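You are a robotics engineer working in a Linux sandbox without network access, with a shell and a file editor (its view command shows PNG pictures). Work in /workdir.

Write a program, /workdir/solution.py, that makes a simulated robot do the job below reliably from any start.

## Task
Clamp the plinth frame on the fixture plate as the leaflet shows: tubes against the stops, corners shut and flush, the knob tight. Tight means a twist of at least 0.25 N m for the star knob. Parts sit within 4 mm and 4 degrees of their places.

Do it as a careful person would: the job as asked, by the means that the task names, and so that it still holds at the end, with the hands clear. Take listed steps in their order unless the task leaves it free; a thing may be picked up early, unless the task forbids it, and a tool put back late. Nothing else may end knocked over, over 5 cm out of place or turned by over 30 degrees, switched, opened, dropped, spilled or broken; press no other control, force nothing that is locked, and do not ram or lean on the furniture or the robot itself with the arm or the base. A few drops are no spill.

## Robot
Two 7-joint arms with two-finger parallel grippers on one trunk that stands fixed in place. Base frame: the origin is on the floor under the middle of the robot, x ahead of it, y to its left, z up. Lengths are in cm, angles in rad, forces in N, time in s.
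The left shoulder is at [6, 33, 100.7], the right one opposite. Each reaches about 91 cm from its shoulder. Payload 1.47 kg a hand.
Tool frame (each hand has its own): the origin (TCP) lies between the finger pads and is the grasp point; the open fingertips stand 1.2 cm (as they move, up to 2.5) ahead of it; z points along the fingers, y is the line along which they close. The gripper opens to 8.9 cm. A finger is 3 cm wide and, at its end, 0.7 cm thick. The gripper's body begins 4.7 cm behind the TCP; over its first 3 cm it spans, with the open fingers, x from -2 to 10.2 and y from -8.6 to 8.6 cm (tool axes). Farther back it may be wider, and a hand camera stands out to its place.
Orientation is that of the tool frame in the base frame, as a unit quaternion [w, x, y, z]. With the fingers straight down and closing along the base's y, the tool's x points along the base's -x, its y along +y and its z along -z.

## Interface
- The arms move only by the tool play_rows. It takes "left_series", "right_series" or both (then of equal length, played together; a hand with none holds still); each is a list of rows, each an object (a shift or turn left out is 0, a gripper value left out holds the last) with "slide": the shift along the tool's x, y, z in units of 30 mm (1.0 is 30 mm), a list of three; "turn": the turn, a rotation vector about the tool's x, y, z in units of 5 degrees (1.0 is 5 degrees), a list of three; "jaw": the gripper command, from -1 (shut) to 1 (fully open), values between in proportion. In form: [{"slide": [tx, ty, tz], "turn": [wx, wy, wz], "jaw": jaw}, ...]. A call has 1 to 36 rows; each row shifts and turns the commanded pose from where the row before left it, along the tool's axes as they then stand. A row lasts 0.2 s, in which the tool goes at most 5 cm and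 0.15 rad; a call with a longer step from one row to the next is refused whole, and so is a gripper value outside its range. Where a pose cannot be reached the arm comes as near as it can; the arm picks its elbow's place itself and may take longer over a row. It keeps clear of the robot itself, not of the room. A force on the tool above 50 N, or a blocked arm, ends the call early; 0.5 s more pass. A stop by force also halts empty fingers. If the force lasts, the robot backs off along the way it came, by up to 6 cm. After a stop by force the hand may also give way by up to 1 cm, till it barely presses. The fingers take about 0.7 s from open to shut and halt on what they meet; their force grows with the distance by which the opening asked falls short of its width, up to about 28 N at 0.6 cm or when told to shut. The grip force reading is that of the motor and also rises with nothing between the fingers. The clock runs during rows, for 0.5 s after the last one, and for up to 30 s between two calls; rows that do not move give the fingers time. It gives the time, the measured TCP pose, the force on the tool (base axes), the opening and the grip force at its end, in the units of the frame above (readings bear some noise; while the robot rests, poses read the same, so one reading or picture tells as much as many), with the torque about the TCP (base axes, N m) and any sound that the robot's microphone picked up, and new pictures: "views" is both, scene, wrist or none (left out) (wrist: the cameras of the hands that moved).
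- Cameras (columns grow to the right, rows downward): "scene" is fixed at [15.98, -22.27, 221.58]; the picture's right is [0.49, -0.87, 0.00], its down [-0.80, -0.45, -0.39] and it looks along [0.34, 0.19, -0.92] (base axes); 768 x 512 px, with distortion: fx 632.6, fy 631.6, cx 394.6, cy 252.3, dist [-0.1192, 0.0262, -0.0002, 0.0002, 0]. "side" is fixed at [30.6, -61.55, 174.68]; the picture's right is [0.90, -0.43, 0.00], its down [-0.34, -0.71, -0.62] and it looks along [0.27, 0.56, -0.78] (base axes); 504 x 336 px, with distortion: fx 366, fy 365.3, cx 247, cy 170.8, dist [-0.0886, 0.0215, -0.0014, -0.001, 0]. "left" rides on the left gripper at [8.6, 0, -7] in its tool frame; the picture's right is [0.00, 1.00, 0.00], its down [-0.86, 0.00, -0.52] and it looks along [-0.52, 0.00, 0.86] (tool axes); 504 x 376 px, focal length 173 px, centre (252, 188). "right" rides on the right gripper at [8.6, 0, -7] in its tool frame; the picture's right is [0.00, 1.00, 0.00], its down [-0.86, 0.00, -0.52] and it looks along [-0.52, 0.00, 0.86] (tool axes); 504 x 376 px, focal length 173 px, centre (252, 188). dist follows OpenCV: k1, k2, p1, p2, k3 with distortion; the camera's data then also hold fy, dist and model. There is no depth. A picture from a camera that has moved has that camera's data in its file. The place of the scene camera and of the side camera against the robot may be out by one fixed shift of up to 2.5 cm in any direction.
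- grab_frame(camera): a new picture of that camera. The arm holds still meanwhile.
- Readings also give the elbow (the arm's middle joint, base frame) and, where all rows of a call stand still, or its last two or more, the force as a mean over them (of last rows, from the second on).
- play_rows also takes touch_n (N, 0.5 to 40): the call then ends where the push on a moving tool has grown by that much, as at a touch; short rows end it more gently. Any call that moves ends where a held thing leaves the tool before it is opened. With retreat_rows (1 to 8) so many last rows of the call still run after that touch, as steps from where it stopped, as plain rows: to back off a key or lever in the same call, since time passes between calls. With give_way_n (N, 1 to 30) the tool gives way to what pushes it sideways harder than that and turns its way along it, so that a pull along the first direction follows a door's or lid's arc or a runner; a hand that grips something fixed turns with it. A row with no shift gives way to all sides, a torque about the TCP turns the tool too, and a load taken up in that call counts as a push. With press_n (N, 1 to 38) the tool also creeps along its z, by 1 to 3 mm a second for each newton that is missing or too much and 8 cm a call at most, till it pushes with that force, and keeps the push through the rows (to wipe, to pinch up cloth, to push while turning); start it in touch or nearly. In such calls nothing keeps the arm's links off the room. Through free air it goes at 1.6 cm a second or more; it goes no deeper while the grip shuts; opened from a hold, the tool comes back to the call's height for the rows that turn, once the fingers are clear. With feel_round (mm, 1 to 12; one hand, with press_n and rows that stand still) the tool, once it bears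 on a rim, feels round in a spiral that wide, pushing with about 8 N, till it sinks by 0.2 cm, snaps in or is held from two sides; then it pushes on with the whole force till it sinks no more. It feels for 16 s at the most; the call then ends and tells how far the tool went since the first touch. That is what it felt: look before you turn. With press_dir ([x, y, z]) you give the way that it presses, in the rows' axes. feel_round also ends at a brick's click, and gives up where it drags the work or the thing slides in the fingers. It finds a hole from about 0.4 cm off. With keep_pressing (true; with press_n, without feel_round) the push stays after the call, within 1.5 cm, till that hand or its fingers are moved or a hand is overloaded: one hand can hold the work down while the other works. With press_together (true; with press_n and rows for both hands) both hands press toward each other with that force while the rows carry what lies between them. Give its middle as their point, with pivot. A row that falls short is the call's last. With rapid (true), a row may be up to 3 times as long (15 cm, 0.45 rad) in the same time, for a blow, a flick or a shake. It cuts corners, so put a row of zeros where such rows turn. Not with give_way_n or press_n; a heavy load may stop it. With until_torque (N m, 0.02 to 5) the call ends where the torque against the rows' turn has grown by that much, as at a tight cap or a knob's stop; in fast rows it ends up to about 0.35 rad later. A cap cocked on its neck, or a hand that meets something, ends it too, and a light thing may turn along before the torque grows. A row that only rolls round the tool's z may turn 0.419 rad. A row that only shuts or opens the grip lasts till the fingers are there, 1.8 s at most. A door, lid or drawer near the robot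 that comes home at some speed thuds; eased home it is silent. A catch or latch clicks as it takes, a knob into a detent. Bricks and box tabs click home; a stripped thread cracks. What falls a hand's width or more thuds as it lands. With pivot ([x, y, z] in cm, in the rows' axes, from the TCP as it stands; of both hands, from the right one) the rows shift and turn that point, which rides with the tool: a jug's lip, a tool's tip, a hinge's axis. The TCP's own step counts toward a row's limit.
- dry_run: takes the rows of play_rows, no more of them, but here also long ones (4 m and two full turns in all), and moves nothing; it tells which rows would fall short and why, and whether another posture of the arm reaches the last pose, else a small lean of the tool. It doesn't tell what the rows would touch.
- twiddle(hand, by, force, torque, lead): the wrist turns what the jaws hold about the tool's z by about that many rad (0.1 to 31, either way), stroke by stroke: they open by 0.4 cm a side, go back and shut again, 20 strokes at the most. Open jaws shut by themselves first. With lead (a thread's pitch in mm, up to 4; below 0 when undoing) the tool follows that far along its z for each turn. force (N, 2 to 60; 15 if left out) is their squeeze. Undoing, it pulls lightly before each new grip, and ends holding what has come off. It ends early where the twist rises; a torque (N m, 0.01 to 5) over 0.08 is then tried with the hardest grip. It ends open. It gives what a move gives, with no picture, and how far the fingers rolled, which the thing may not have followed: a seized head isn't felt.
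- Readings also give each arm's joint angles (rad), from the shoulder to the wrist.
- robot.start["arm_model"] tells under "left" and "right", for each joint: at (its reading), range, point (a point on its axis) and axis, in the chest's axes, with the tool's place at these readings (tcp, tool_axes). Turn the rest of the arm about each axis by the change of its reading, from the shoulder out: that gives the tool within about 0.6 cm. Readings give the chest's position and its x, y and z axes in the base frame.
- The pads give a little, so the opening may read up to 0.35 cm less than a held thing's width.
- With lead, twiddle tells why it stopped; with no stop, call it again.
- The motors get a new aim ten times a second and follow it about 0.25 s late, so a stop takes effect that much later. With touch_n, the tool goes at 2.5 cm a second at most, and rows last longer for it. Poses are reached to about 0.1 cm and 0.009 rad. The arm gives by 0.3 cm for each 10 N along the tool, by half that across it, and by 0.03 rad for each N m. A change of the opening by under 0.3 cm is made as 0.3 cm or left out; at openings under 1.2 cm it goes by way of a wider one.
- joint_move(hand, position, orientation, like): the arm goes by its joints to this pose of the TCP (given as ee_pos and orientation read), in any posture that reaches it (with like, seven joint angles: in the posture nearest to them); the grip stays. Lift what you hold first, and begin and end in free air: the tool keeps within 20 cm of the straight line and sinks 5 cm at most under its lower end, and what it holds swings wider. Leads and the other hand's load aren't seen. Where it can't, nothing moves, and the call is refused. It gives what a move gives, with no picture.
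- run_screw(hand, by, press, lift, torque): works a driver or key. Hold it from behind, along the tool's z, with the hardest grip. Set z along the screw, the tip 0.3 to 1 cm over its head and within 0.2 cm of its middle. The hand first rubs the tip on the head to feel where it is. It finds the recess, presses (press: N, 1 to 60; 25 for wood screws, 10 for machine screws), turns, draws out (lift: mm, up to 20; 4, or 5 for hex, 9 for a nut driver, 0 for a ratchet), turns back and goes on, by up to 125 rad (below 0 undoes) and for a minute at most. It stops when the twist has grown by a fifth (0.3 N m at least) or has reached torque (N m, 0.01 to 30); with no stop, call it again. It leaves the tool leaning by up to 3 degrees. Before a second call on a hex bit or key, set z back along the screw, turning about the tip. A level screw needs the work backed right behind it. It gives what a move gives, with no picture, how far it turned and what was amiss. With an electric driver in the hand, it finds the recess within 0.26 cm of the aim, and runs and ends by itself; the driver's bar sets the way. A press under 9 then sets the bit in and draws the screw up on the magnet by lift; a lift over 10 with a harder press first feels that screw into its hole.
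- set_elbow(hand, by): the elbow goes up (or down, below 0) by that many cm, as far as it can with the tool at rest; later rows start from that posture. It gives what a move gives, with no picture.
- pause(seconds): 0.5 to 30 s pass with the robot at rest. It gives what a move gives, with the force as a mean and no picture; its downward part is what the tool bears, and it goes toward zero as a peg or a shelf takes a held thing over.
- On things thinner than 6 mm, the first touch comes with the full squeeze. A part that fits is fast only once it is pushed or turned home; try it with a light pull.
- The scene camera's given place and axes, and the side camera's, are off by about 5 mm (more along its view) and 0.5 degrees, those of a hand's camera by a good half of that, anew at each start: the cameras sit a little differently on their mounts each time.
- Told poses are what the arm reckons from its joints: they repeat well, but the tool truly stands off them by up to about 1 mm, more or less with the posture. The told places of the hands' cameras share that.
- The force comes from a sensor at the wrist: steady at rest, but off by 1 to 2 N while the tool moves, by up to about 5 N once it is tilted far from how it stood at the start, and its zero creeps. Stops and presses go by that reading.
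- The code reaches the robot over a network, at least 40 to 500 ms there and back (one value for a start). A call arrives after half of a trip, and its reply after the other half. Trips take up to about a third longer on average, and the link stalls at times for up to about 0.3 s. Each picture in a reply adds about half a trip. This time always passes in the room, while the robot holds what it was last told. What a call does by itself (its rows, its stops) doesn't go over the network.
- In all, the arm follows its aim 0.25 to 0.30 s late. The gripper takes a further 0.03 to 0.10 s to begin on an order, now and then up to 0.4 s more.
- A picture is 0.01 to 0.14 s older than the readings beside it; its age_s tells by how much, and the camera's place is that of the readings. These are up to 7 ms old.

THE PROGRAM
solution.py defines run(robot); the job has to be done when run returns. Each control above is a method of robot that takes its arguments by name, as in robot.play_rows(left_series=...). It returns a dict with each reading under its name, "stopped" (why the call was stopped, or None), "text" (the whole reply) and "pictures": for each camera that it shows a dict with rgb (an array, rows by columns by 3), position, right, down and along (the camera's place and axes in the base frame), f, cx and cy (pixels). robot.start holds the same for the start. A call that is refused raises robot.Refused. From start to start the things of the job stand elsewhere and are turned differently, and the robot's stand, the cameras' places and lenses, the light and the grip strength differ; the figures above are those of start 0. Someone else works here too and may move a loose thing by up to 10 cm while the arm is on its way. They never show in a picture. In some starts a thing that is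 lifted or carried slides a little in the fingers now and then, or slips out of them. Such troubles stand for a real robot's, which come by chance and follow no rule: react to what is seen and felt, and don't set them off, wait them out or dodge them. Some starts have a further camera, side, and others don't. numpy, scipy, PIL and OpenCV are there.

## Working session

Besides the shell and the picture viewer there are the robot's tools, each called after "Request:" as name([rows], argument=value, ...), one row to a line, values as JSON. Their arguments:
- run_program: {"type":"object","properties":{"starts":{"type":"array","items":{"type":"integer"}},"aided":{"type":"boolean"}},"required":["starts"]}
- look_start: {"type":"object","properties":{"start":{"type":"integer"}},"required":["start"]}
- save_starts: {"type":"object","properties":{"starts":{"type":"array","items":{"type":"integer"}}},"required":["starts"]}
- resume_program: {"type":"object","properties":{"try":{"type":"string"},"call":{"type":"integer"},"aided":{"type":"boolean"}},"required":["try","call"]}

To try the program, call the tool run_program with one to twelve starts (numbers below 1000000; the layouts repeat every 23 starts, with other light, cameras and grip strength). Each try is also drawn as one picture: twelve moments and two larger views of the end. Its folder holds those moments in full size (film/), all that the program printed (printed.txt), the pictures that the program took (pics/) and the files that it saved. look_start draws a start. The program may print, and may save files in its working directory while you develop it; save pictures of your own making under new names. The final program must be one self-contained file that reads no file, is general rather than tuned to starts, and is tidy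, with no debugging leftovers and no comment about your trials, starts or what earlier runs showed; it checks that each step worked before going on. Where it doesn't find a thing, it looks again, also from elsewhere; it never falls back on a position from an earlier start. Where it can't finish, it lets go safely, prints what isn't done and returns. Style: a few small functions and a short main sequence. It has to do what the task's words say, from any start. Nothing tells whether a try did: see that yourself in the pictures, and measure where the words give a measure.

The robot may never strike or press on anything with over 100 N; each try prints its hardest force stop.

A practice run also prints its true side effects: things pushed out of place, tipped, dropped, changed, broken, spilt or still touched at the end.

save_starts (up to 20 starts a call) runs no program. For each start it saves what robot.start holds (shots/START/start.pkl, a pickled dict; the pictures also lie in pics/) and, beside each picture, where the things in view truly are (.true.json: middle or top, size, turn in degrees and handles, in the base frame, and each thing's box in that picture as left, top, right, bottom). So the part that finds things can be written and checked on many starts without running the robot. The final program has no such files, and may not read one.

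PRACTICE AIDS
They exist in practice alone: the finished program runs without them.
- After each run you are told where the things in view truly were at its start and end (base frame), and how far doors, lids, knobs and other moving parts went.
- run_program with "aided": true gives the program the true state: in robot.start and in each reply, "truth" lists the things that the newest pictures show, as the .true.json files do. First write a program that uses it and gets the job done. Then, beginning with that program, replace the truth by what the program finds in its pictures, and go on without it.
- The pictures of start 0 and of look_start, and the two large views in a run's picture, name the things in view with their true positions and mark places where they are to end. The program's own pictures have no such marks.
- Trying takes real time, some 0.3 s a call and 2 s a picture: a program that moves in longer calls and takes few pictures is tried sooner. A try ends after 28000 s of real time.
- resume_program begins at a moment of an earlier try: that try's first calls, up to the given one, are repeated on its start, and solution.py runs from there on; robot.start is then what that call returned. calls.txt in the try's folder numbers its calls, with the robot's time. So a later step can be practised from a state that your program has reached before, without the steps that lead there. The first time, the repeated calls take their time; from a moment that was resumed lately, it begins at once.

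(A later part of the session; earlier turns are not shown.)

```bash
cd /workdir && cat src/g_plan.py
```

```text
# ---------------------------------------------------------------- choosing grasps

SHOULDER = np.array([6.0, 33.0, 100.7])
FINGER_GAP = 0.6
REGRASP_COST = 2.0
DRAG_COST = 4.0
NO_WAY = 1e6


@dataclass(eq=False)
class Grasp:
    pose: np.ndarray  # of the tool in the part's frame, as the fingers come down
    held: np.ndarray  # the same, once they have shut and turned the part straight
    width: float
    cost: float
    exact: bool       # good for fitting the part, and not just for shifting it

    @property
    def opening(self):
        return min(self.width + 2 * FINGER_GAP, FULL_OPENING)


def grasps(width, lowest, offsets, tilts, exact=True, turn=0, skews=(0,), frame=np.eye(4)):
    """Grasps across `width`, with the pads' lowest corner that far over the part's foot."""
    out = []
    for (offset, cost), tilt, skew in itertools.product(offsets.items(), tilts, skews):
        tip = (offset, 0, lowest + 1.6 * abs(np.sin(np.radians(tilt))))
        tool, held = [inv(frame) @ tool_pose(tip, heading, tilt) @ pose(-UP * fingertip(width))
                      for heading in (turn + skew, turn)]
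        span = width / np.cos(np.radians(skew)) + 3 * abs(np.tan(np.radians(skew)))
        out.append(Grasp(tool, held, span, cost + abs(skew) / 15, exact))
    return out


TILTS = (-20, -10, 0, 10, 20, 30, 40, 50, 57)
GRASPS = {
    LONG: grasps(2, 0.3, {1.2: 0, 0: 0.3}, TILTS[1:5])
    + grasps(2, 0.3, {-1.5: 0.8, 2.5: 0.8}, TILTS[1:6], False),
    SHORT: grasps(2, 0.3, {-1.4: 0, -2.2: 0.5, 0: 0, 1.4: 0.3}, TILTS[1:6])
    + grasps(2, 0.3, {-1.4: 0, 0: 0}, TILTS[5:], False, skews=(-40, -20, 0, 20, 40)),
    BAR: grasps(2.5, 0.2, {0: 0, 1.2: 0.3, -1.2: 0.4, 2.4: 1.2, -2.4: 1.5}, TILTS[1:7])
    + grasps(2.5, 0.2, {0: 0, -2.8: 1, 2.8: 1}, TILTS[5:], False, skews=(-45, -25, 25, 45)),
    KNOB: grasps(3.7, 0.8, {0: 0}, [0])
    + grasps(3.7, 0.8, {0: 0, 0.5: 0.6, -0.5: 0.6}, TILTS[:6], False),
    STOP: grasps(2.5, 2.35, {0: 0, 0.45: 0.2, -0.45: 0.2}, TILTS[1:])
    + grasps(2.5, 0.25, {1: 0}, (-45, -40, -33), frame=LYING)
    + grasps(2.5, 0.25, {1: 0}, (33, 40, 45), turn=180, frame=LYING)
    + grasps(5, 0.25, {0: 1}, TILTS, False, 90, frame=LYING)
    + [grasp for turn in (0, 180) for grasp in
       grasps(2.5, 0.25, {1: 0}, TILTS[2:], False, turn, range(-36, 37, 12), LYING)],
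}


def shell(near, far, step):
    """Points on the solid between two rectangles, each given as (x0, x1, y0, y1, z)."""
    sizes = [max(end[k + 1] - end[k] for end in (near, far)) for k in (0, 2)] + [far[4] - near[4]]
    u, v, w = np.meshgrid(*[np.linspace(0, 1, int(abs(size) / step) + 2) for size in sizes])
    skin = (u % 1 == 0) | (v % 1 == 0) | (w % 1 == 0)
    x0, x1, y0, y1, z = (np.array(near) + np.outer(w[skin], np.subtract(far, near))).T
    return np.stack([x0 + u[skin] * (x1 - x0), y0 + v[skin] * (y1 - y0), z], -1)


BODY = np.vstack([shell((-2.5, 3.5, -5.5, 5.5, -4.3), (-4.4, 4.4, -5.6, 5.6, -15), 1.3),
                  shell((-6.5, -3, -2.5, 2.5, -7.5), (-6.5, -3, -2.5, 2.5, -12.5), 1.0),
                  shell((7, 11.2, -1.9, 1.9, -5.8), (7, 11.2, -1.9, 1.9, -10), 1.0),
                  shell((4, 11, -2, 2, -10), (4, 7, -2, 2, -16), 1.5),
                  shell((-5.5, 5.5, -5.5, 5.5, -15), (-6.5, 6.5, -6.5, 6.5, -31), 2.5)])


@functools.lru_cache
def finger_points(width, opening):
    """Points on the fingers and their links, all the way from `opening` to shut on `width`."""
    inner, outer, tip = width / 2 + 0.3, opening / 2, fingertip(width)
    elbow_y, elbow_z = finger_elbow(opening)
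    finger = np.vstack([
        shell((-1.6, 1.6, inner, outer + 0.75, tip), (-1.6, 1.6, inner, outer + 1.3, tip - 4.2), 0.5),
        shell((-1.7, 1.7, inner, outer + 2.2, tip - 4.0), (-1.7, 1.7, 1, elbow_y + 0.5, elbow_z + 0.4), 0.9)])
    return np.vstack([finger, finger * (1, -1, 1)])


def strain(side, tools):
    """What these tool poses cost an arm, in reach and in wrist posture."""
    shoulder, ahead = SHOULDER * (1, side, 1), tools[:, :3, 2]
    stretch = 0.0
    for lift in (0.0, np.maximum(TRAVEL_HEIGHT - tools[:, 2:3, 3], 0)):
        way = shoulder - (tools[:, :3, 3] + lift * UP - 24.7 * ahead)
        axial = np.sum(way * ahead, axis=1)
        radial = np.linalg.norm(way - axial[:, None] * ahead, axis=1)
        stretch = np.maximum(stretch, np.hypot(axial, radial - 7.6))
    way = tools[:, :2, 3] - shoulder[:2]
    heading = np.degrees(np.arctan2(tools[:, 0, 1], -tools[:, 1, 1]))
    tilt = np.degrees(np.arctan2(tools[:, 2, 0], -tools[:, 2, 2]))
    twist = abs(heading - np.degrees(np.arctan2(way[:, 1], way[:, 0])))
    cost = (tilt / 30) ** 2 * np.where(tilt < 0, 1.5, 1) + (twist / 110) ** 2 + ramp(stretch, 60, 64.3)
    fit = (abs(tools[:, 2, 1]) < 0.03) & (ahead[:, 2] < -0.4) & (twist < 140) & (stretch < 64.3)
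    return np.where(fit, cost, NO_WAY)


def first(items):
    return items[0]


class Room:
    """The space that a hand has when it takes or sets down one part."""

    def __init__(self, bench, part):
        self.bench, self.part = bench, part
        heights = bench.heights(without=part)
        self.near = {gap: widen(heights, gap) for gap in (0.25, 0.5, 1.0, 2.0)}
        self.edge = widen(1.0 - bench.top, 2.0) > 0

    def cost(self, tool, width, opening):
        body, fingers = apply(tool, BODY), apply(tool, finger_points(width, opening))
        if (body[:, 2] < self.near[1.0][cell_of(body)]).any():
            return NO_WAY
        cells = cell_of(fingers)
        return sum(cost for gap, cost in ((0.25, NO_WAY), (0.5, 1.5), (1.0, 0.7))
                   if (fingers[:, 2] < self.near[gap][cells]).any())

    def crowding(self, frame, gap):
        """How many cells under the part, were it to lie so, come that near to anything else."""
        return ((self.near[gap] > BENCH + 0.1) | self.edge)[footprint(Part(self.part.kind, frame))].sum()

    def holds(self, hand, frame, clearance=None):
        """For each grasp: what it costs to take the part that lies so, and the pose that is grasped.

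        With a clearance, the same for setting it down, which begins that far off.
        """
        kind, out = self.part.kind, []
        turns = np.array([frame @ pose(yaw=yaw) for yaw in np.arange(0, 360, kind.period)])
        for grasp in GRASPS[kind]:
            tools = turns @ (grasp.pose if clearance is None else grasp.held)
            costs, best = strain(hand.side, tools), (NO_WAY, None)
            for k in np.argsort(costs):
                if costs[k] < best[0]:
                    tight = self.cost(tools[k], grasp.width, grasp.opening)
                    if np.any(clearance):
                        tight = max(tight, self.cost(shifted(tools[k], clearance), grasp.width, grasp.opening))
                    if tight < NO_WAY and clearance is None and not np.allclose(grasp.pose, grasp.held):
                        tight += self.crowding(tools[k] @ inv(grasp.held), 0.25) / 4
                    best = min(best, (costs[k] + tight, turns[k]), key=first)
            out.append(best)
        return out

    def resting_places(self):
        """Free places in front of the plate, where either hand can take the part anew."""
        lying = self.part.kind is STOP and not self.part.upright
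        turns = range(-90, 91, 45) if lying else [0] if self.part.kind.period < 180 else (0, -45, 45, 90)
        for turn in turns:
            spots = [pose(apply(self.bench.plate.pose, (x, y, BENCH - PLATE_TOP)), 180 * lying + turn)
                     for x in (-16, -19, -22) for y in (0, -8, 8, -16, 16, -24, 24)]
            spots = [spot @ LYING if lying else spot for spot in spots]
            yield from itertools.islice((spot for spot in spots if not self.crowding(spot, 2.0)), 2)

    def slides(self):
        """Shifts along the bench that take the part out into the open without meeting anything."""
        for yaw, length in itertools.product(range(0, 360, 30), (3, 6, 10, 15)):
            shift = apply(pose(yaw=yaw), (length, 0, 0))
            if not self.crowding(shifted(self.part.pose, shift), 1.0):
                crowd = [self.crowding(shifted(self.part.pose, shift * share), 0.25) for share in np.arange(5) / 4]
                if crowd == sorted(crowd, reverse=True):
                    yield shift

    def presses(self, hand):
        """Tool poses with the shut fingertips on the part's top, with their costs, best first."""
        x, y, z = self.part.kind.top.max(axis=0)
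        spots = corners(np.linspace(-1, 1, 5) * max(x - 2, 0) / 1.2, (0, 0.4 - y, y - 0.4), [z])
        options = [(tool_pose(apply(self.part.pose, spot), heading, tilt)
                    @ pose((1.5 * (tilt > 0), 0, -fingertip(0))), abs(spot[:2]) @ (0.3, 1.5))
                   for spot in spots for heading in range(-90, 91, 15) for tilt in TILTS[2:]]
        costs = strain(hand.side, np.array([tool for tool, _ in options])) + [cost for _, cost in options]
        options = [(cost + self.cost(tool, 0, 0), tool) for cost, (tool, _) in zip(costs, options) if cost < NO_WAY]
        return sorted((option for option in options if option[0] < NO_WAY), key=first)[:10]


@dataclass
class Move:
    """One move of a part by one hand. Without a grasp's width it is a drag along the bench."""
    cost: float
    hand: Hand = None
    grasp: Grasp = None
    start: np.ndarray = None
    end: np.ndarray = None
    final: bool = False


def cheapest(moves):
    return min(moves, key=lambda move: move.cost, default=Move(NO_WAY))


def best_carry(kind, takes, sets, final):
    return cheapest(Move(take[0] + put[0] + grasp.cost, hand, grasp, take[1], put[1], final)
                    for hand in takes for grasp, take, put in zip(GRASPS[kind], takes[hand], sets[hand])
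                    if grasp.exact or not final)


def best_drag(room, hand, shift, presses):
    start = room.part.pose
    for cost, tool in presses:
        way = np.array([shifted(tool, shift * share) for share in (0.3, 0.6, 1.0)])
        if max(strain(hand.side, way)) + max(room.cost(there, 0, 0) for there in way) < NO_WAY:
            grasp = Grasp(inv(start) @ tool, inv(start) @ tool, 0.0, 0.0, False)
            return Move(cost / 2 + np.linalg.norm(shift) / 10, hand, grasp, start, shifted(start, shift))
    return Move(NO_WAY)


def plan(bench, hands, part, goal, clearance):
    """The first move of the cheapest way to the goal, with the cost of that whole way."""
    room, kind = Room(bench, part), part.kind

    def holds(frame, clearance=None):
        return {hand: room.holds(hand, frame, clearance) for hand in hands}

    takes, sets, moves = holds(part.pose), holds(goal, clearance), []
    if not bench.under_plate(part):
        moves.append(best_carry(kind, takes, sets, True))
        if moves[0].cost > REGRASP_COST + 2 and best_carry(kind, takes, takes, False).cost < NO_WAY:
            for spot in room.resting_places():
                moves.append(best_carry(kind, takes, holds(spot, 0), False))
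                moves[-1].cost += REGRASP_COST + best_carry(kind, holds(spot), sets, True).cost
    if cheapest(moves).cost > DRAG_COST + 4 and kind is not STOP:
        presses = {hand: room.presses(hand) for hand in hands}
        for shift in room.slides():
            drag = cheapest(best_drag(room, hand, shift, presses[hand]) for hand in hands)
            if drag.cost < NO_WAY:
                takes = holds(drag.end)
                staged = best_carry(kind, takes, takes, False).cost + 2 * REGRASP_COST
                drag.cost += DRAG_COST + min(best_carry(kind, takes, sets, True).cost, staged)
                moves.append(drag)
    return cheapest(moves)
```

```bash
cd /workdir && cat src/h_job.py log.py mk.py tr.py
```

```text
# ---------------------------------------------------------------- the leaflet's steps

@dataclass(frozen=True, eq=False)
class Step:
    name: str
    kind: Kind
    place: np.ndarray   # in the plate's frame
    pushes: tuple = ()  # the ways in which a tube goes home against the stops and the other tubes

    @property
    def clearance(self):
        """How far off its place a tube is set down."""
        return -0.5 * np.reshape(self.pushes, (-1, 3)).sum(axis=0)

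    def error(self, seen):
        """How far the ends of a part, as seen in the plate's frame, are from their places."""
        if seen.score < 0.35:
            return np.inf
        reach = self.kind.top[:, 0].max() * (self.kind.period == 180)
        ends = [(reach, 0, 0), (-reach, 0, 0)]
        return np.linalg.norm(apply(seen.pose, ends) - apply(self.place, ends), axis=1).max()


BACK, LEFT, RIGHT = (1, 0, 0), (0, 1, 0), (0, -1, 0)
STEPS = [
    Step('back right stop', STOP, pose((7.5, -7.5, -2))),
    Step('back left stop', STOP, pose((7.5, 7.5, -2))),
    Step('left stop', STOP, pose((2.5, 12.5, -2))),
    Step('right stop', STOP, pose((2.5, -12.5, -2))),
    Step('back tube', LONG, pose((5.25, 0, 0), 90), (BACK,)),
    Step('left tube', SHORT, pose((0.1, 10.25, 0)), (LEFT, BACK)),
    Step('right tube', SHORT, pose((0.1, -10.25, 0)), (RIGHT, BACK)),
    Step('front tube', LONG, pose((-5.05, 0, 0), 90), (BACK,)),
    Step('clamp bar', BAR, pose((0, 0, 2))),
    Step('star knob', KNOB, pose((0, 0, 3.2))),
]
THREAD_LENGTH = 0.85
SIDE_STIFFNESS = 17.0
THREAD_PITCH_MM = 1.5
TIGHT = 0.4


# ---------------------------------------------------------------- looking round

def sweep(hand, askew=0):
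    """Pictures of this hand's half of the bench."""
    stations = [(48, 30, 20), (64, 30, 22), (79, 32, 31), (62, 5, 31), (46, 10, 20)]
    hand.grip(FULL_OPENING)
    return [hand.look_from((x, 6 + hand.side * (y + askew / 6), 103), -hand.side * askew * (x < 70), tilt)
            for x, y, tilt in stations]


def get_bearings(hand):
    """Finds the plate, and corrects the hand's camera by it; gives the pictures taken."""
    for askew in (0, 25, -25):
        views = sweep(hand, askew)
        hand.wood = wood_colour(views)
        for view in views:
            view.sort_colours(hand.wood)
        plate = find_plate(views)
        if plate is None:
            continue
        close = [hand.look_from(apply(plate, (-1.5, 0, 19)), -85 * hand.side),
                 hand.look_from(apply(plate, (4, 10 * hand.side, 20)), 40 * hand.side, 0)]
        hand.plate, hand.mount, misfit = calibrate(views[3:] + close, plate)
        if misfit < 0.05:
            for view in views:
                view.set_mount(hand.mount)
            hand.rest()
            return views
    raise Trouble('the fixture plate was not found')


def survey(bench, hands, askew):
    views = []
    for hand in hands:
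        hand.rest()
    for hand in hands:
        views += sweep(hand, askew)
        hand.rest()
    bench.take_stock(views)


def find_again(bench, hand, part):
    """Looks where a part has come to lie after it was shifted."""
    x, y, _ = part.pose[:3, 3]
    hand.travel(shifted(hand.aim, (min(TRAVEL_REACH - hand.aim[0, 3], 0), 0, 12)))
    hand.grip(FULL_OPENING)
    views = [bench.screen(hand.look_from((min(x - 3, 76), y + aside, 100))) for aside in (-4, 4)]
    bench.loose.remove(part)
    taken = np.linalg.norm(MAP - (x, y), axis=-1) > 18
    for other in bench.loose:
        taken |= footprint(other)
    found = bench.find(views, part.kind, taken)
    if not found:
        raise Trouble(f'the {part.kind.name} is not where it was put')
    bench.loose.append(min(found, key=lambda other: apart(other.pose, part.pose)))


def inspect(bench, hand, steps):
    """Looks down on the plate; gives each step's part as it lies there, in the plate's frame."""
    hand.travel(shifted(hand.aim, UP * max(TRAVEL_HEIGHT - hand.aim[2, 3], 0)))
    hand.grip(FULL_OPENING)
    view = hand.look_from(apply(hand.plate, (-7, 0, 23)))
    plate = register(view, hand.plate, [Part(step.kind, hand.plate @ step.place) for step in steps])
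    seen = [refine([view], Part(step.kind, plate @ step.place), 0.4) for step in steps]
    return [Part(part.kind, inv(plate) @ part.pose, part.score) for part in seen]


# ---------------------------------------------------------------- handling a part

def approach(bench, move, part):
    """Brings the hand over the part, looking as it comes; gives the tool pose at which to take it."""
    hand, tool = move.hand, move.start @ move.grasp.pose
    hand.grip(move.grasp.opening if move.grasp.width else 0)
    hand.travel(shifted(tool, 4 * UP - 3 * tool[:3, 2]))
    seen = sight(bench, hand, part)
    tool = seen.pose @ inv(part.pose) @ tool
    hand.go(shifted(tool, 3.2 * UP))
    sight(bench, hand, seen)
    return tool


def sight(bench, hand, part):
    seen = refine([bench.screen(hand.look())], part, 0.5)
    if seen.score < 0.4 or apart(seen.pose, part.pose) > 0.8:
        raise Trouble(f'the {part.kind.name} is no longer where it was')
    return seen


def pick_up(hand, tool, part, grasp):
    if hand.move(tool, stride=0.5, touch_n=7):
        raise Trouble(f'the fingers met something on the way to the {part.kind.name}')
    hand.grip(0)
    if hand.opening < 1.2:
        raise Trouble(f'the fingers missed the {part.kind.name}')
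    hand.load = part, grasp


def take(bench, move, part):
    pick_up(move.hand, approach(bench, move, part), part, move.grasp)
    bench.loose.remove(part)
    move.hand.go(shifted(move.hand.aim, 3 * UP), stride=1)


def let_go(hand):
    hand.grip(hand.opening + 2 * FINGER_GAP)
    hand.load = None
    hand.go(shifted(hand.aim, 5 * UP), stride=1.5)


def drag(bench, move, part):
    hand, shift = move.hand, move.end[:3, 3] - move.start[:3, 3]
    hand.go(shifted(approach(bench, move, part), 0.8 * UP), stride=1.5)
    if not hand.touch(-1.4 * UP, 0.2, 3):
        raise Trouble(f'the fingers missed the {part.kind.name}')
    hand.play([{}] * 3, **hand.pressing(7))
    hand.move(shifted(hand.aim, shift), stride=0.7, **hand.pressing(7))
    hand.aim = hand.pose
    hand.go(shifted(hand.aim, 3 * UP), stride=1)
    part.pose = move.end
    find_again(bench, hand, part)


def set_aside(bench, move, part):
    hand, tool = move.hand, move.end @ move.grasp.held
    take(bench, move, part)
    hand.travel(shifted(tool, 1.5 * UP))
    hand.touch(-2 * UP, 0.15)
    let_go(hand)
    bench.loose.append(Part(part.kind, move.end))
    find_again(bench, hand, bench.loose[-1])


def put_away(bench, hand):
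    """Sets down on the bench whatever the hand still holds."""
    (part, grasp), hand.load = hand.load, None
    if hand.opening < 1.2:
        return
    room, k = Room(bench, part), GRASPS[part.kind].index(grasp)
    _, spot = min((room.holds(hand, spot, 0)[k] for spot in room.resting_places()), key=first)
    hand.travel(shifted(spot @ grasp.held, 5 * UP))
    hand.touch(-6 * UP, 0.2)
    let_go(hand)


def thread(hand, tool, kind):
    """Lowers a stop's pin into its hole, or the bar's hole over the stud."""
    depth = 2 if kind is STOP else STUD_HEIGHT - 2

    def height():
        return hand.pose[2, 3] - tool[2, 3]

    hand.go(shifted(tool, (depth + 0.7) * UP), stride=1.5)
    hand.touch(-(depth + 1.0) * UP, 0.2, 6)
    if height() > depth - 0.7:
        hand.play([{}] * 3, feel_round=5, **hand.pressing(12))
    if depth - 0.7 >= height() > 0.3:
        hand.play([{}] * 6, give_way_n=2, **hand.pressing(8))
    if height() > 0.8:
        raise Trouble('it did not go home')


def lay_tube(hand, step, tool):
    """Sets a tube down beside its place and pushes it home, leaving no strain in the grip."""
    hand.go(shifted(tool, hand.plate[:3, :3] @ step.clearance + 0.8 * UP), stride=1.5)
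    hand.touch(-1.4 * UP)
    if hand.pose[2, 3] > tool[2, 3] + 0.7:
        raise Trouble('the tube came down on something')
    hand.go(shifted(hand.aim, 0.15 * UP))
    for push in step.pushes:
        way, free = hand.plate[:3, :3] @ push, hand.force
        hand.touch(way * (way @ (tool - hand.aim)[:3, 3] + (0.45 if push == BACK else 0.25)), 0.05)
        if push != BACK:
            hand.go(shifted(hand.aim, -way * max((free - hand.force) @ way - 0.5, 0) / SIDE_STIFFNESS))
    hand.touch(-0.3 * UP, 0.05, 3)


def tighten(hand, tool):
    start = shifted(tool, THREAD_LENGTH * UP)
    hand.go(shifted(start, 1.0 * UP), stride=1.5)
    hand.touch(-1.6 * UP, 0.1, 5)
    height = hand.pose[2, 3]
    if height > start[2, 3] + 0.6:
        raise Trouble('the knob did not find the stud')
    hand.load = None
    for _ in range(5):
        stopped = hand.note(hand.robot.twiddle(hand=hand.name, by=15, force=15, torque=TIGHT,
                                               lead=THREAD_PITCH_MM))
        if stopped:
            break
    tight = 'torque asked for' in (stopped or '') and height - hand.pose[2, 3] > THREAD_LENGTH / 2
    hand.go(shifted(hand.aim, 10 * UP))
    hand.unfold(hand.home)
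    if not tight:
        raise Trouble('the knob did not run down tight')


def fit(bench, move, part, step):
    """Puts the part in its place, looks, and takes a tube again while it is not quite there."""
    hand = move.hand
    held = inv(bench.plate.pose @ step.place) @ move.end @ move.grasp.held
    tool = hand.plate @ step.place @ held
    take(bench, move, part)
    hand.travel(shifted(tool, hand.plate[:3, :3] @ step.clearance + 5 * UP))
    hand.look()
    for tolerance in (0.1, 0.13, 0.25):
        if step.kind is KNOB:
            tighten(hand, tool)
        else:
            lay_tube(hand, step, tool) if step.pushes else thread(hand, tool, step.kind)
            let_go(hand)
        seen = inspect(bench, hand, bench.done + [step])[-1]
        if step.error(seen) < (tolerance if step.pushes else 0.35):
            return
        if not step.pushes or step.error(seen) > 0.8 or tolerance == 0.25:
            raise Trouble(f'the {step.name} is not in its place')
        there = hand.plate @ pose(seen.pose[:3, 3], yaw_of(step.place)) @ held
        hand.grip(move.grasp.opening)
        hand.travel(shifted(there, 3.5 * UP))
        pick_up(hand, there, part, move.grasp)
        hand.go(shifted(hand.aim, 0.5 * UP))


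def advance(bench, hands, step):
    """Makes one move toward doing this step."""
    goal = bench.plate.pose @ step.place
    options = [(plan(bench, hands, part, goal, step.clearance), part)
               for part in bench.loose if part.kind is step.kind]
    if not options:
        raise Trouble(f'no {step.kind.name} was found')
    move, part = min(options, key=lambda option: option[0].cost)
    if move.cost >= NO_WAY:
        raise Trouble(f'no {step.kind.name} can be reached')
    for hand in hands:
        if hand is not move.hand or hand.twisted():
            hand.rest()
    if not move.grasp.width:
        drag(bench, move, part)
    elif not move.final:
        set_aside(bench, move, part)
    else:
        fit(bench, move, part, step)
        bench.done.append(step)


def run(robot):
    hands = [Hand(robot, 'left'), Hand(robot, 'right')]
    for hand in hands:
        hand.unfold(hand.home)
    views = [view for hand in hands for view in get_bearings(hand)]
    bench = Bench(hands[0].plate)
    bench.take_stock(views)
    troubles = 0
    while len(bench.done) < len(STEPS) and troubles < 5:
        try:
            advance(bench, hands, STEPS[len(bench.done)])
        except Trouble as trouble:
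            print('TROUBLE', trouble)
            troubles += 1
            for hand in hands:
                if hand.load:
                    put_away(bench, hand)
            survey(bench, hands, (0, 25, -25)[troubles % 3])
    for hand in hands:
        hand.rest()


# ================= development logging (not part of the program)
import pickle,sys,time,traceback
np.set_printoptions(suppress=True,precision=2,linewidth=200)
_N=[0]; _T=[None]; _H={}
def _callers():
    out=[]; f=sys._getframe(2)
    while f and f.f_code.co_name!='run':
        n=f.f_code.co_name
        if not n.startswith(('_','<')) and n not in ('play','move','advance','note','look'): out.append(n)
        f=f.f_back
    return '.'.join(out[::-1])
_note=Hand.note
def _n(self,reply):
    r=_note(self,reply); _N[0]+=1
    c=_callers()
    if r or 'out of reach' in reply['text'] or not any(k in c for k in ('sweep','look_from','rest')):
        print(f"  [{reply['time_s']:.0f}] {self.name[0]} {c} {self.pose[:3,3]} {angles_of(self.pose).round(1)} F{self.force.round(1)} w{self.opening}"+''.join(' '+l[:200] for l in reply['text'].split('\n') if 'out of reach' in l or 'sound' in l or 'heard' in l)+(' STOP '+r[:130].replace('the force on the tool changed by as much as was asked; the commanded pose now lies on the row','touch').split('; the commanded')[0] if r else ''))
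    extra=[l for l in reply['text'].split('\n') if not l.startswith(('left_','right_','chest','time','stopped','left joints','right joints','left hand out','right hand out'))]
    if extra and _N[0]>2: print('      TEXT',extra)
    return r
Hand.note=_n
def _look(self):
    rep=self.robot.grab_frame(camera=self.name); pic=rep['pictures'][self.name]; _T[0]=rep.get('truth')
    view=View(pic,self.pose,self.opening,self.mount)
    if self.wood is not None: view.sort_colours(self.wood)
    c=_callers(); _H['n']=_H.get('n',0)+1; n=f"{_H['n']:03d}_{self.name[0]}_{c.replace('.look_from','')}"
    m=_H.get('move'); exp=None
    if m is not None and m.grasp is not None: exp=(_H['part'].kind.name,m.grasp.held,_H['part'].pose)
    pickle.dump(dict(pic=dict(pic,rgb=cv2.imencode('.png',pic['rgb'][...,::-1])[1]),truth=_T[0],tool=self.pose,opening=self.opening,mount=self.mount,wood=self.wood,plate=self.plate,exp=exp,fitted=_H.get('fitted')),open(n+'.pkl','wb'))
    if _T[0] and exp and self.reply[self.name+'_finger_force']>10 and self.opening>1:
        ts=[t for t in _T[0] if t['name']==exp[0]]
        if ts:
            t=min(ts,key=lambda t:np.linalg.norm(np.array(t['centre'])-self.pose[:3,3]))
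            e=apply(self.pose@inv(exp[1]),UP*_H['part'].kind.height/2)
            print('  INHAND',n,exp[0],'off(tool axes)',(np.array(t['centre'])-e)@self.pose[:3,:3],'yaw',t['yaw'],'tilt',t['tilt'])
    return view
Hand.look=_look
def _truth(kind,frame):
    ts=[t for t in _T[0] or [] if t['name']==kind.name]
    if not ts: return ''
    c=apply(frame,UP*kind.height/2); t=min(ts,key=lambda t:np.linalg.norm(np.array(t['centre'])-c))
    yaw=wrap(yaw_of(frame)-t['yaw']-90*(kind is BAR),kind.period) if kind is not STOP else 0
    return f"err {c-t['centre']} {yaw:.1f} tilt {t['tilt']}"
_refine=refine
def refine(views,part,*a,**k):
    r=_refine(views,part,*a,**k); c=sys._getframe(1).f_code.co_name
    if c in ('sight',): print(f'  SEEN {c} {part.kind.name} score {r.score:.2f} moved {apart(r.pose,part.pose):.2f}',_truth(part.kind,r.pose))
    return r
_inspect=inspect
def inspect(bench,hand,steps):
    r=_inspect(bench,hand,steps)
    for s,p in zip(steps,r):
        if s is steps[-1] or len(steps)>9: print(f'  INSPECT {s.name} score {p.score:.2f} error {s.error(p):.2f} off {(p.pose-s.place)[:2,3]} {wrap(yaw_of(p.pose)-yaw_of(s.place),180):.1f} |',_truth(s.kind,pose((61.5,round(hand.plate[1,3]),78))@p.pose))
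    return r
def _wrap(name):
    f=globals()[name]
    def _g(bench,move,part,*a):
        _H['move']=move; _H['part']=part; _H['fitted']=len(bench.done)
        t=move.start@move.grasp.pose
        print(f'== {name} {part.kind.name} {a[0].name if a else ""} cost {move.cost:.1f} {move.hand.name} at {t[:3,3].round(1)} {angles_of(t).round()} w{move.grasp.width:.1f}')
        return f(bench,move,part,*a)
    globals()[name]=_g
for _k in ('drag','set_aside','fit'): _wrap(_k)
_stock=Bench.take_stock
def _ts(self,views):
    _stock(self,views); print('STOCK',' | '.join(f'{p.kind.name} {p.pose[:3,3].round(1)} {p.score:.2f}' for p in self.fixtures+self.loose))
Bench.take_stock=_ts
_run=run
def run(robot):
    import contextlib
    with open('log.txt','w') as f, contextlib.redirect_stdout(f):
        try: _run(robot)
        except Exception: traceback.print_exc(file=f)
    L=open('log.txt').read().split('\n')
    print('\n'.join([l[:200] for l in L if l.startswith(('TROUBLE','REFUSED','Traceback','Not done','Done','Again')) or 'Error' in l][:14]))
from dev import *
import sys
open('/workdir/solution.py','w').write(src()+('' if 'clean' in sys.argv else open('/workdir/log.py').read()))
import sys,re
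f=sys.argv[1]; n=int(sys.argv[2]) if len(sys.argv)>2 else 3
L=open(f+'/log.txt').read().split('\n'); keep=set()
for i,l in enumerate(L):
    if l.startswith(('TROUBLE','REFUSED','Traceback')): keep|=set(range(i-n,i+1))
    if l.startswith('==') or 'TEXT' in l: keep.add(i)
    if l.startswith('STOCK') and 's' in sys.argv[3:]: keep.add(i)
for i in sorted(keep):
    if i>=0:
        l=re.sub(r' +',' ',L[i]).replace('locating ','').replace('stopped in ','').replace('the commanded pose is now the measured one','').replace('hand out of reach, approached as far as the arm can:','OOR')
        print(l[:420 if l.startswith('STOCK') else 230])
```

```bash
cd /workdir && for s in 0 13; do echo "#### $s"; python3 tr.py runs/015_start$s 3 s; done
```

```text
#### 0
STOCK leaflet [76.9 6.6 74. ] 0.77 | leaflet [76.2 69.6 74. ] 0.57 | rack [ 69. -25.4 74. ] 0.67 | long tube [59.6 35. 74. ] 0.95 | long tube [56.7 27.1 74. ] 0.94 | short tube [56.9 40.6 74. ] 0.95 | short tube [83.4 33.4 74. ] 0.91 | clamp bar [ 63.1 -34.2 74. ] 0.94 | star knob [ 54.1 -14.8 74. ] 0.95 | stop [ 66. -27.9 74.4] 0.94 | stop [ 72. -22.9 74.4] 0.92 | stop [ 84.1 -29.4 74. ] 0.91 | stop [ 61.3 -11.3 74.
== fit stop back right stop cost 0.2 right at [ 65.5 -27.9 79.5] [-0. 10. -0.] w2.5
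== fit stop back left stop cost 1.4 right at [ 71.2 -23.1 79.7] [15. 20. -0.] w2.5
 [121] r fit.take.pick_up [ 71.17 -23.02 79.55] [14.9 19.9 0.3] F[0.2 0.2 0.8] w3.71
 [123] r fit.take.pick_up.grip [ 71.27 -23.1 79.59] [14.9 19.9 0.2] F[0.5 0.4 1.2] w2.48
 [124] r fit.take.go [ 71.19 -23.07 82.58] [14.9 19.9 0.3] F[0.6 0.1 0.8] w0.0 STOP row 3 (right hand): the held thing left the tool
TROUBLE the right hand did not get there: row 3 (right hand): the held thing left the tool; 
STOCK leaflet [76.9 6.6 74. ] 0.73 | leaflet [76.3 69.5 74. ] 0.66 | rack [ 69. -25.6 74. ] 0.76 | long tube [59.6 35. 74. ] 0.96 | long tube [56.7 27.1 74. ] 0.93 | short tube [56.9 40.6 74. ] 0.95 | short tube [83.4 33.4 74. ] 0.93 | clamp bar [ 63.2 -34.2 74. ] 0.96 | star knob [ 54.2 -14.8 74. ] 0.96 | stop [ 84. -29.4 74. ] 0.92 | stop [ 72. -23. 74.4] 0.92 | stop [ 61.4 -11.3 74. ] 0.89
== fit stop back left stop cost 1.4 right at [ 71.2 -23.2 79.7] [15. 20. -0.] w2.5
 [189] r fit.take.go [ 71.34 -23.25 82.57] [14.9 19.9 0.1] F[ 0.1 0.2 -0.8] w2.48
 [192] r fit.travel [65.94 -9.05 89.06] [20.9 19.8 -0. ] F[0. 0.5 0.8] w0.0 heard: thud STOP row 9 (right hand): the held thing left the tool
 TEXT ['heard: thud']
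TROUBLE the right hand did not get there: row 9 (right hand): the held thing left the tool; 
STOCK leaflet [76.9 6.6 74. ] 0.79 | rack [ 68.9 -25.6 74. ] 0.90 | long tube [59.6 35.1 74. ] 0.95 | long tube [56.7 27. 74. ] 0.94 | short tube [56.9 40.6 74. ] 0.95 | short tube [83.4 33.4 74. ] 0.93 | clamp bar [ 63.1 -34.1 74. ] 0.93 | star knob [ 54.1 -14.8 74. ] 0.95 | stop [ 66.9 -15.6 74. ] 0.89 | stop [ 84.1 -29.5 74. ] 0.88 | stop [ 61.4 -11.3 74. ] 0.85
== fit stop back left stop cost 1.4 left at [ 66.2 -14.9 79.3] [-45. 20. -0.] w2.5
== fit stop left stop cost 1.8 left at [ 61.4 -11.3 79.1] [-90. 10. 0.] w2.5
== fit stop right stop cost 1.4 right at [ 83.2 -29.5 79.3] [-0. 20. -0.] w2.5
== fit long tube back tube cost 0.9 left at [59.2 35.1 77.1] [-5. 10. -0.] w2.0
== fit short tube left tube cost 0.7 left at [54.3 40.2 77.1] [ 9. 10. -0.] w2.0
== drag short tube cost 6.0 left at [83.9 33.9 78.9] [-30. 40. -0.] w0.0
 [540] l drag [84.08 34.29 78.78] [-35.5 40. 0.2] F[-1.9 0.3 6.1] w0.0
 [543] l drag [79.08 37.25 78.79] [-35.7 40.4 0.5] F[ 2. -0.7 7.7] w0.0
 [544] l drag.go [78.8 37.34 81.12] [-35.3 40.1 -0.2] F[0.1 0.4 0.2] w0.0
TROUBLE the left hand did not get there: out of reach
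STOCK leaflet [76.9 6.6 74. ] 0.76 | leaflet [76.2 69.6 74. ] 0.58 | rack [ 69. -25.6 74. ] 0.89 | long tube [56.7 27.1 74. ] 0.94 | short tube [78.5 36.4 74. ] 0.94 | clamp bar [ 63.1 -34.2 74. ] 0.96 | star knob [ 54.1 -14.8 74. ] 0.95
== fit short tube right tube cost 1.0 left at [76.3 35.7 77.2] [17. 20. -0.] w2.0
 [633] l fit.inspect.inspect.travel [59.68 -4.4 88.98] [-0.3 20.1 0.3] F[0.3 0.2 0.3] w3.2
 [635] l fit.inspect.inspect.grip [59.68 -4.4 88.98] [-0.3 20.1 0.3] F[0.4 0.2 0.3] w8.87
 INSPECT right tube score 0.72 error 1.04 off [ 0.3 -0.5] -6.9 | err [-0.1 -0.45 -1.2 ] -6.9 tilt 17
TROUBLE the right tube is not in its place
STOCK leaflet [76.9 6.6 74. ] 0.73 | leaflet [76.2 69.6 74. ] 0.64 | rack [ 69. -25.6 74. ] 0.88 | long tube [56.7 27.1 74. ] 0.93 | clamp bar [ 63.2 -34.2 74. ] 0.96 | star knob [ 54.2 -14.8 74. ] 0.96
TROUBLE no short tube was found
STOCK leaflet [76.9 6.6 74. ] 0.79 | rack [ 68.9 -25.6 74. ] 0.90 | long tube [56.7 27. 74. ] 0.94 | clamp bar [ 63.1 -34.1 74. ] 0.93 | star knob [ 54.1 -14.8 74. ] 0.95
#### 13
STOCK leaflet [75.8 5.2 74. ] 0.76 | leaflet [76.2 70. 74. ] 0.58 | rack [ 77.4 -24.9 74. ] 0.78 | long tube [60.2 26.9 74. ] 0.95 | long tube [57. 32.6 74. ] 0.94 | short tube [51.4 40.1 74. ] 0.95 | short tube [77.8 33.1 74. ] 0.94 | clamp bar [ 45.4 -22.6 74. ] 0.94 | star knob [ 61.5 -25.7 74. ] 0.95 | stop [ 74.5 -22.2 74.4] 0.92 | stop [ 77.3 -32. 75.2] 0.88 | stop [ 69.1 -18.8 74. ] 0.87 | stop [ 85.6 -20.8 75
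== fit stop back right stop cost 0.2 right at [ 68.7 -18.9 79.1] [15. 10. -0.] w2.5
== fit stop back left stop cost 1.5 right at [ 73.7 -22.4 79.7] [15. 20. -0.] w2.5
 TEXT ['the right tool went since the first touch: [-0.07, -0.04, -1.9]']
== set_aside stop cost 9.6 right at [ 77. -34.5 77.7] [-1. 12. -0.] w5.0
== fit stop left stop cost 0.0 left at [45.3 -2.1 78.9] [-45. -0. -0.] w2.5
 SEEN sight stop score 0.59 moved 0.78 err [ 0.78 -0.23 1.2 ] 0.0 tilt 90
 [221] l fit.take.approach.go [46.1 -2.14 82.08] [-45. -0.1 0.1] F[ 0. -0.1 0.1] w3.67
 SEEN sight stop score 0.41 moved 0.87 err [ 0.39 -1. 1.2 ] 0.0 tilt 90
TROUBLE the stop is no longer where it was
STOCK leaflet [75.7 5.3 74. ] 0.74 | leaflet [76.3 69.8 74. ] 0.65 | rack [ 77.4 -25. 74. ] 0.90 | long tube [57. 32.6 74. ] 0.96 | long tube [60.2 27. 74. ] 0.95 | short tube [51.4 40.1 74. ] 0.96 | short tube [77.7 33.1 74. ] 0.94 | clamp bar [ 45.4 -22.6 74. ] 0.94 | star knob [ 61.4 -25.7 74. ] 0.95 | stop [45.3 0.5 75.2] 0.86 | stop [ 85.4 -20.7 75.2] 0.84
== fit stop left stop cost 5.6 left at [45.2 -4.5 77.4] [-91. -33. -0.] w2.5
 [314] l fit.inspect.inspect.travel [61.9 19.07 88.98] [-15.7 57. 0.3] F[ 0.5 -1.2 0.3] w3.65
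 [315] l fit.inspect.inspect.grip [61.93 19.05 89. ] [-15.6 57.1 0.2] F[ 0.4 -1.1 0.2] w8.88
 INSPECT left stop score 0.74 error 0.09 off [-0.03 -0.08] 0.0 | err [-0.03 -0.08 0. ] 0.0 tilt 0
TROUBLE no stop can be reached
STOCK leaflet [75.8 5.2 74. ] 0.77 | rack [ 77.4 -25. 74. ] 0.91 | long tube [57. 32.6 74. ] 0.95 | long tube [60.2 26.9 74. ] 0.94 | short tube [77.8 33.2 74. ] 0.95 | short tube [51.4 40. 74. ] 0.93 | clamp bar [ 45.5 -22.6 74. ] 0.94 | star knob [ 61.5 -25.7 74. ] 0.94 | stop [ 88. -20.9 74. ] 0.81
== fit stop right stop cost 4.4 right at [ 86.8 -22. 79.3] [45. 40. -0.] w2.5
 SEEN sight stop score 0.91 moved 0.27 err [ 0.89 -0.28 1.2 ] 0.0 tilt 90
 [392] r fit.take.pick_up [ 87.58 -22.3 79.44] [45.2 40. -0.3] F[-0.8 -1.2 -0.3] w3.67
 [393] r fit.take.pick_up.grip [ 87.56 -22.29 79.41] [45.2 40. -0.3] F[-0.8 -1.2 -0.2] w0.0
TROUBLE the fingers missed the stop
STOCK leaflet [75.8 5.2 74. ] 0.76 | leaflet [76.2 70. 74. ] 0.59 | rack [ 77.4 -25. 74. ] 0.91 | long tube [60.2 26.9 74. ] 0.95 | long tube [56.9 32.6 74. ] 0.94 | short tube [51.4 40.1 74. ] 0.95 | short tube [77.7 33.1 74. ] 0.94 | clamp bar [ 45.4 -22.6 74. ] 0.94 | star knob [ 61.5 -25.7 74. ] 0.95 | stop [ 85.6 -20.8 75.2] 0.78
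== set_aside stop cost 17.9 right at [ 87.8 -21.7 77.2] [38. 40. -0.] w5.3
== fit stop right stop cost 0.0 right at [45.3 6.4 78.9] [45. -0. -0.] w2.5
 [488] r fit.take.approach.grip [38.63 7.52 89.52] [ 0.2 31.2 -0.2] F[-0.5 0.2 -1.1] w3.67
 [492] r fit.take.approach.travel [45.32 6.41 85.85] [45. 0. -0.3] F[ 0.5 -0.5 0.3] w3.67
 SEEN sight stop score 0.56 moved 0.90 err [0.68 0.33 1.2 ] 0.0 tilt 90
TROUBLE the stop is no longer where it was
STOCK leaflet [75.7 5.2 74. ] 0.74 | leaflet [76.3 69.8 74. ] 0.66 | rack [ 77.4 -25. 74. ] 0.90 | long tube [57. 32.6 74. ] 0.95 | long tube [60.2 27. 74. ] 0.95 | short tube [51.4 40.1 74. ] 0.96 | short tube [77.7 33.2 74. ] 0.92 | clamp bar [ 45.4 -22.6 74. ] 0.94 | star knob [ 61.5 -25.8 74. ] 0.95 | stop [44.9 3.8 75.2] 0.82
== fit stop right stop cost 6.4 right at [45.8 8.6 77.2] [ 79. -33. -0.] w2.5
== fit long tube back tube cost 0.9 left at [56.5 32.6 77.1] [ 2. 10. -0.] w2.0
== fit short tube left tube cost 0.6 left at [49.3 40.7 76.8] [-17. -0. -0.] w2.0
== set_aside short tube cost 8.0 left at [75.7 31.7 77.3] [15. 30. -0.] w5.1
== fit short tube right tube cost 0.6 left at [44.4 -0.9 76.8] [-46. -0. -0.] w2.0
== fit long tube front tube cost 0.5 left at [60.9 27. 77.1] [ 7. 10. -0.] w2.0
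== fit clamp bar clamp bar cost 1.0 left at [ 45.2 -22.2 77. ] [-55. 10. -0.] w2.5
 TEXT ['the left tool went since the first touch: [-0.2, 0.1, -2.42]']
== fit star knob star knob cost 0.4 right at [ 61.5 -25.8 77.3] [-4. -0. -0.] w3.7
 [879] r fit.take.go [ 61.57 -25.85 80.32] [-3.6 0. -0.2] F[ 0.7 -0.1 0.3] w3.73
 [881] r fit.travel [ 61.5 -23.62 89.16] [ 0.7 0.5 -0.1] F[ 0.5 -0.1 0. ] w3.73 right OOR row 5 (row 5: joint 6 at its end (1 is at the shoulder); short by 1.1 cm and 0.035 rad)
 [883] r fit.travel [ 55.98 -23.69 97.13] [ 0.6 0.5 -0.1] F[ 0.6 0. -0.3] w3.73
REFUSED it found no way there; nothing moved
 [886] r fit.travel.go [ 57.6 -14.45 94.58] [19.3 0.4 -0.2] F[ 0.7 0.2 -0.3] w3.73 right OOR row 6 (row 6: joint 6 at its end (1 is at the shoulder); short by 2.8 cm and 0.087 rad)
TROUBLE the right hand did not get there: out of reach
STOCK leaflet [75.8 5.2 74. ] 0.77 | rack [ 77.4 -25. 74. ] 0.91 | star knob [45.4 6.2 74. ] 0.96
```

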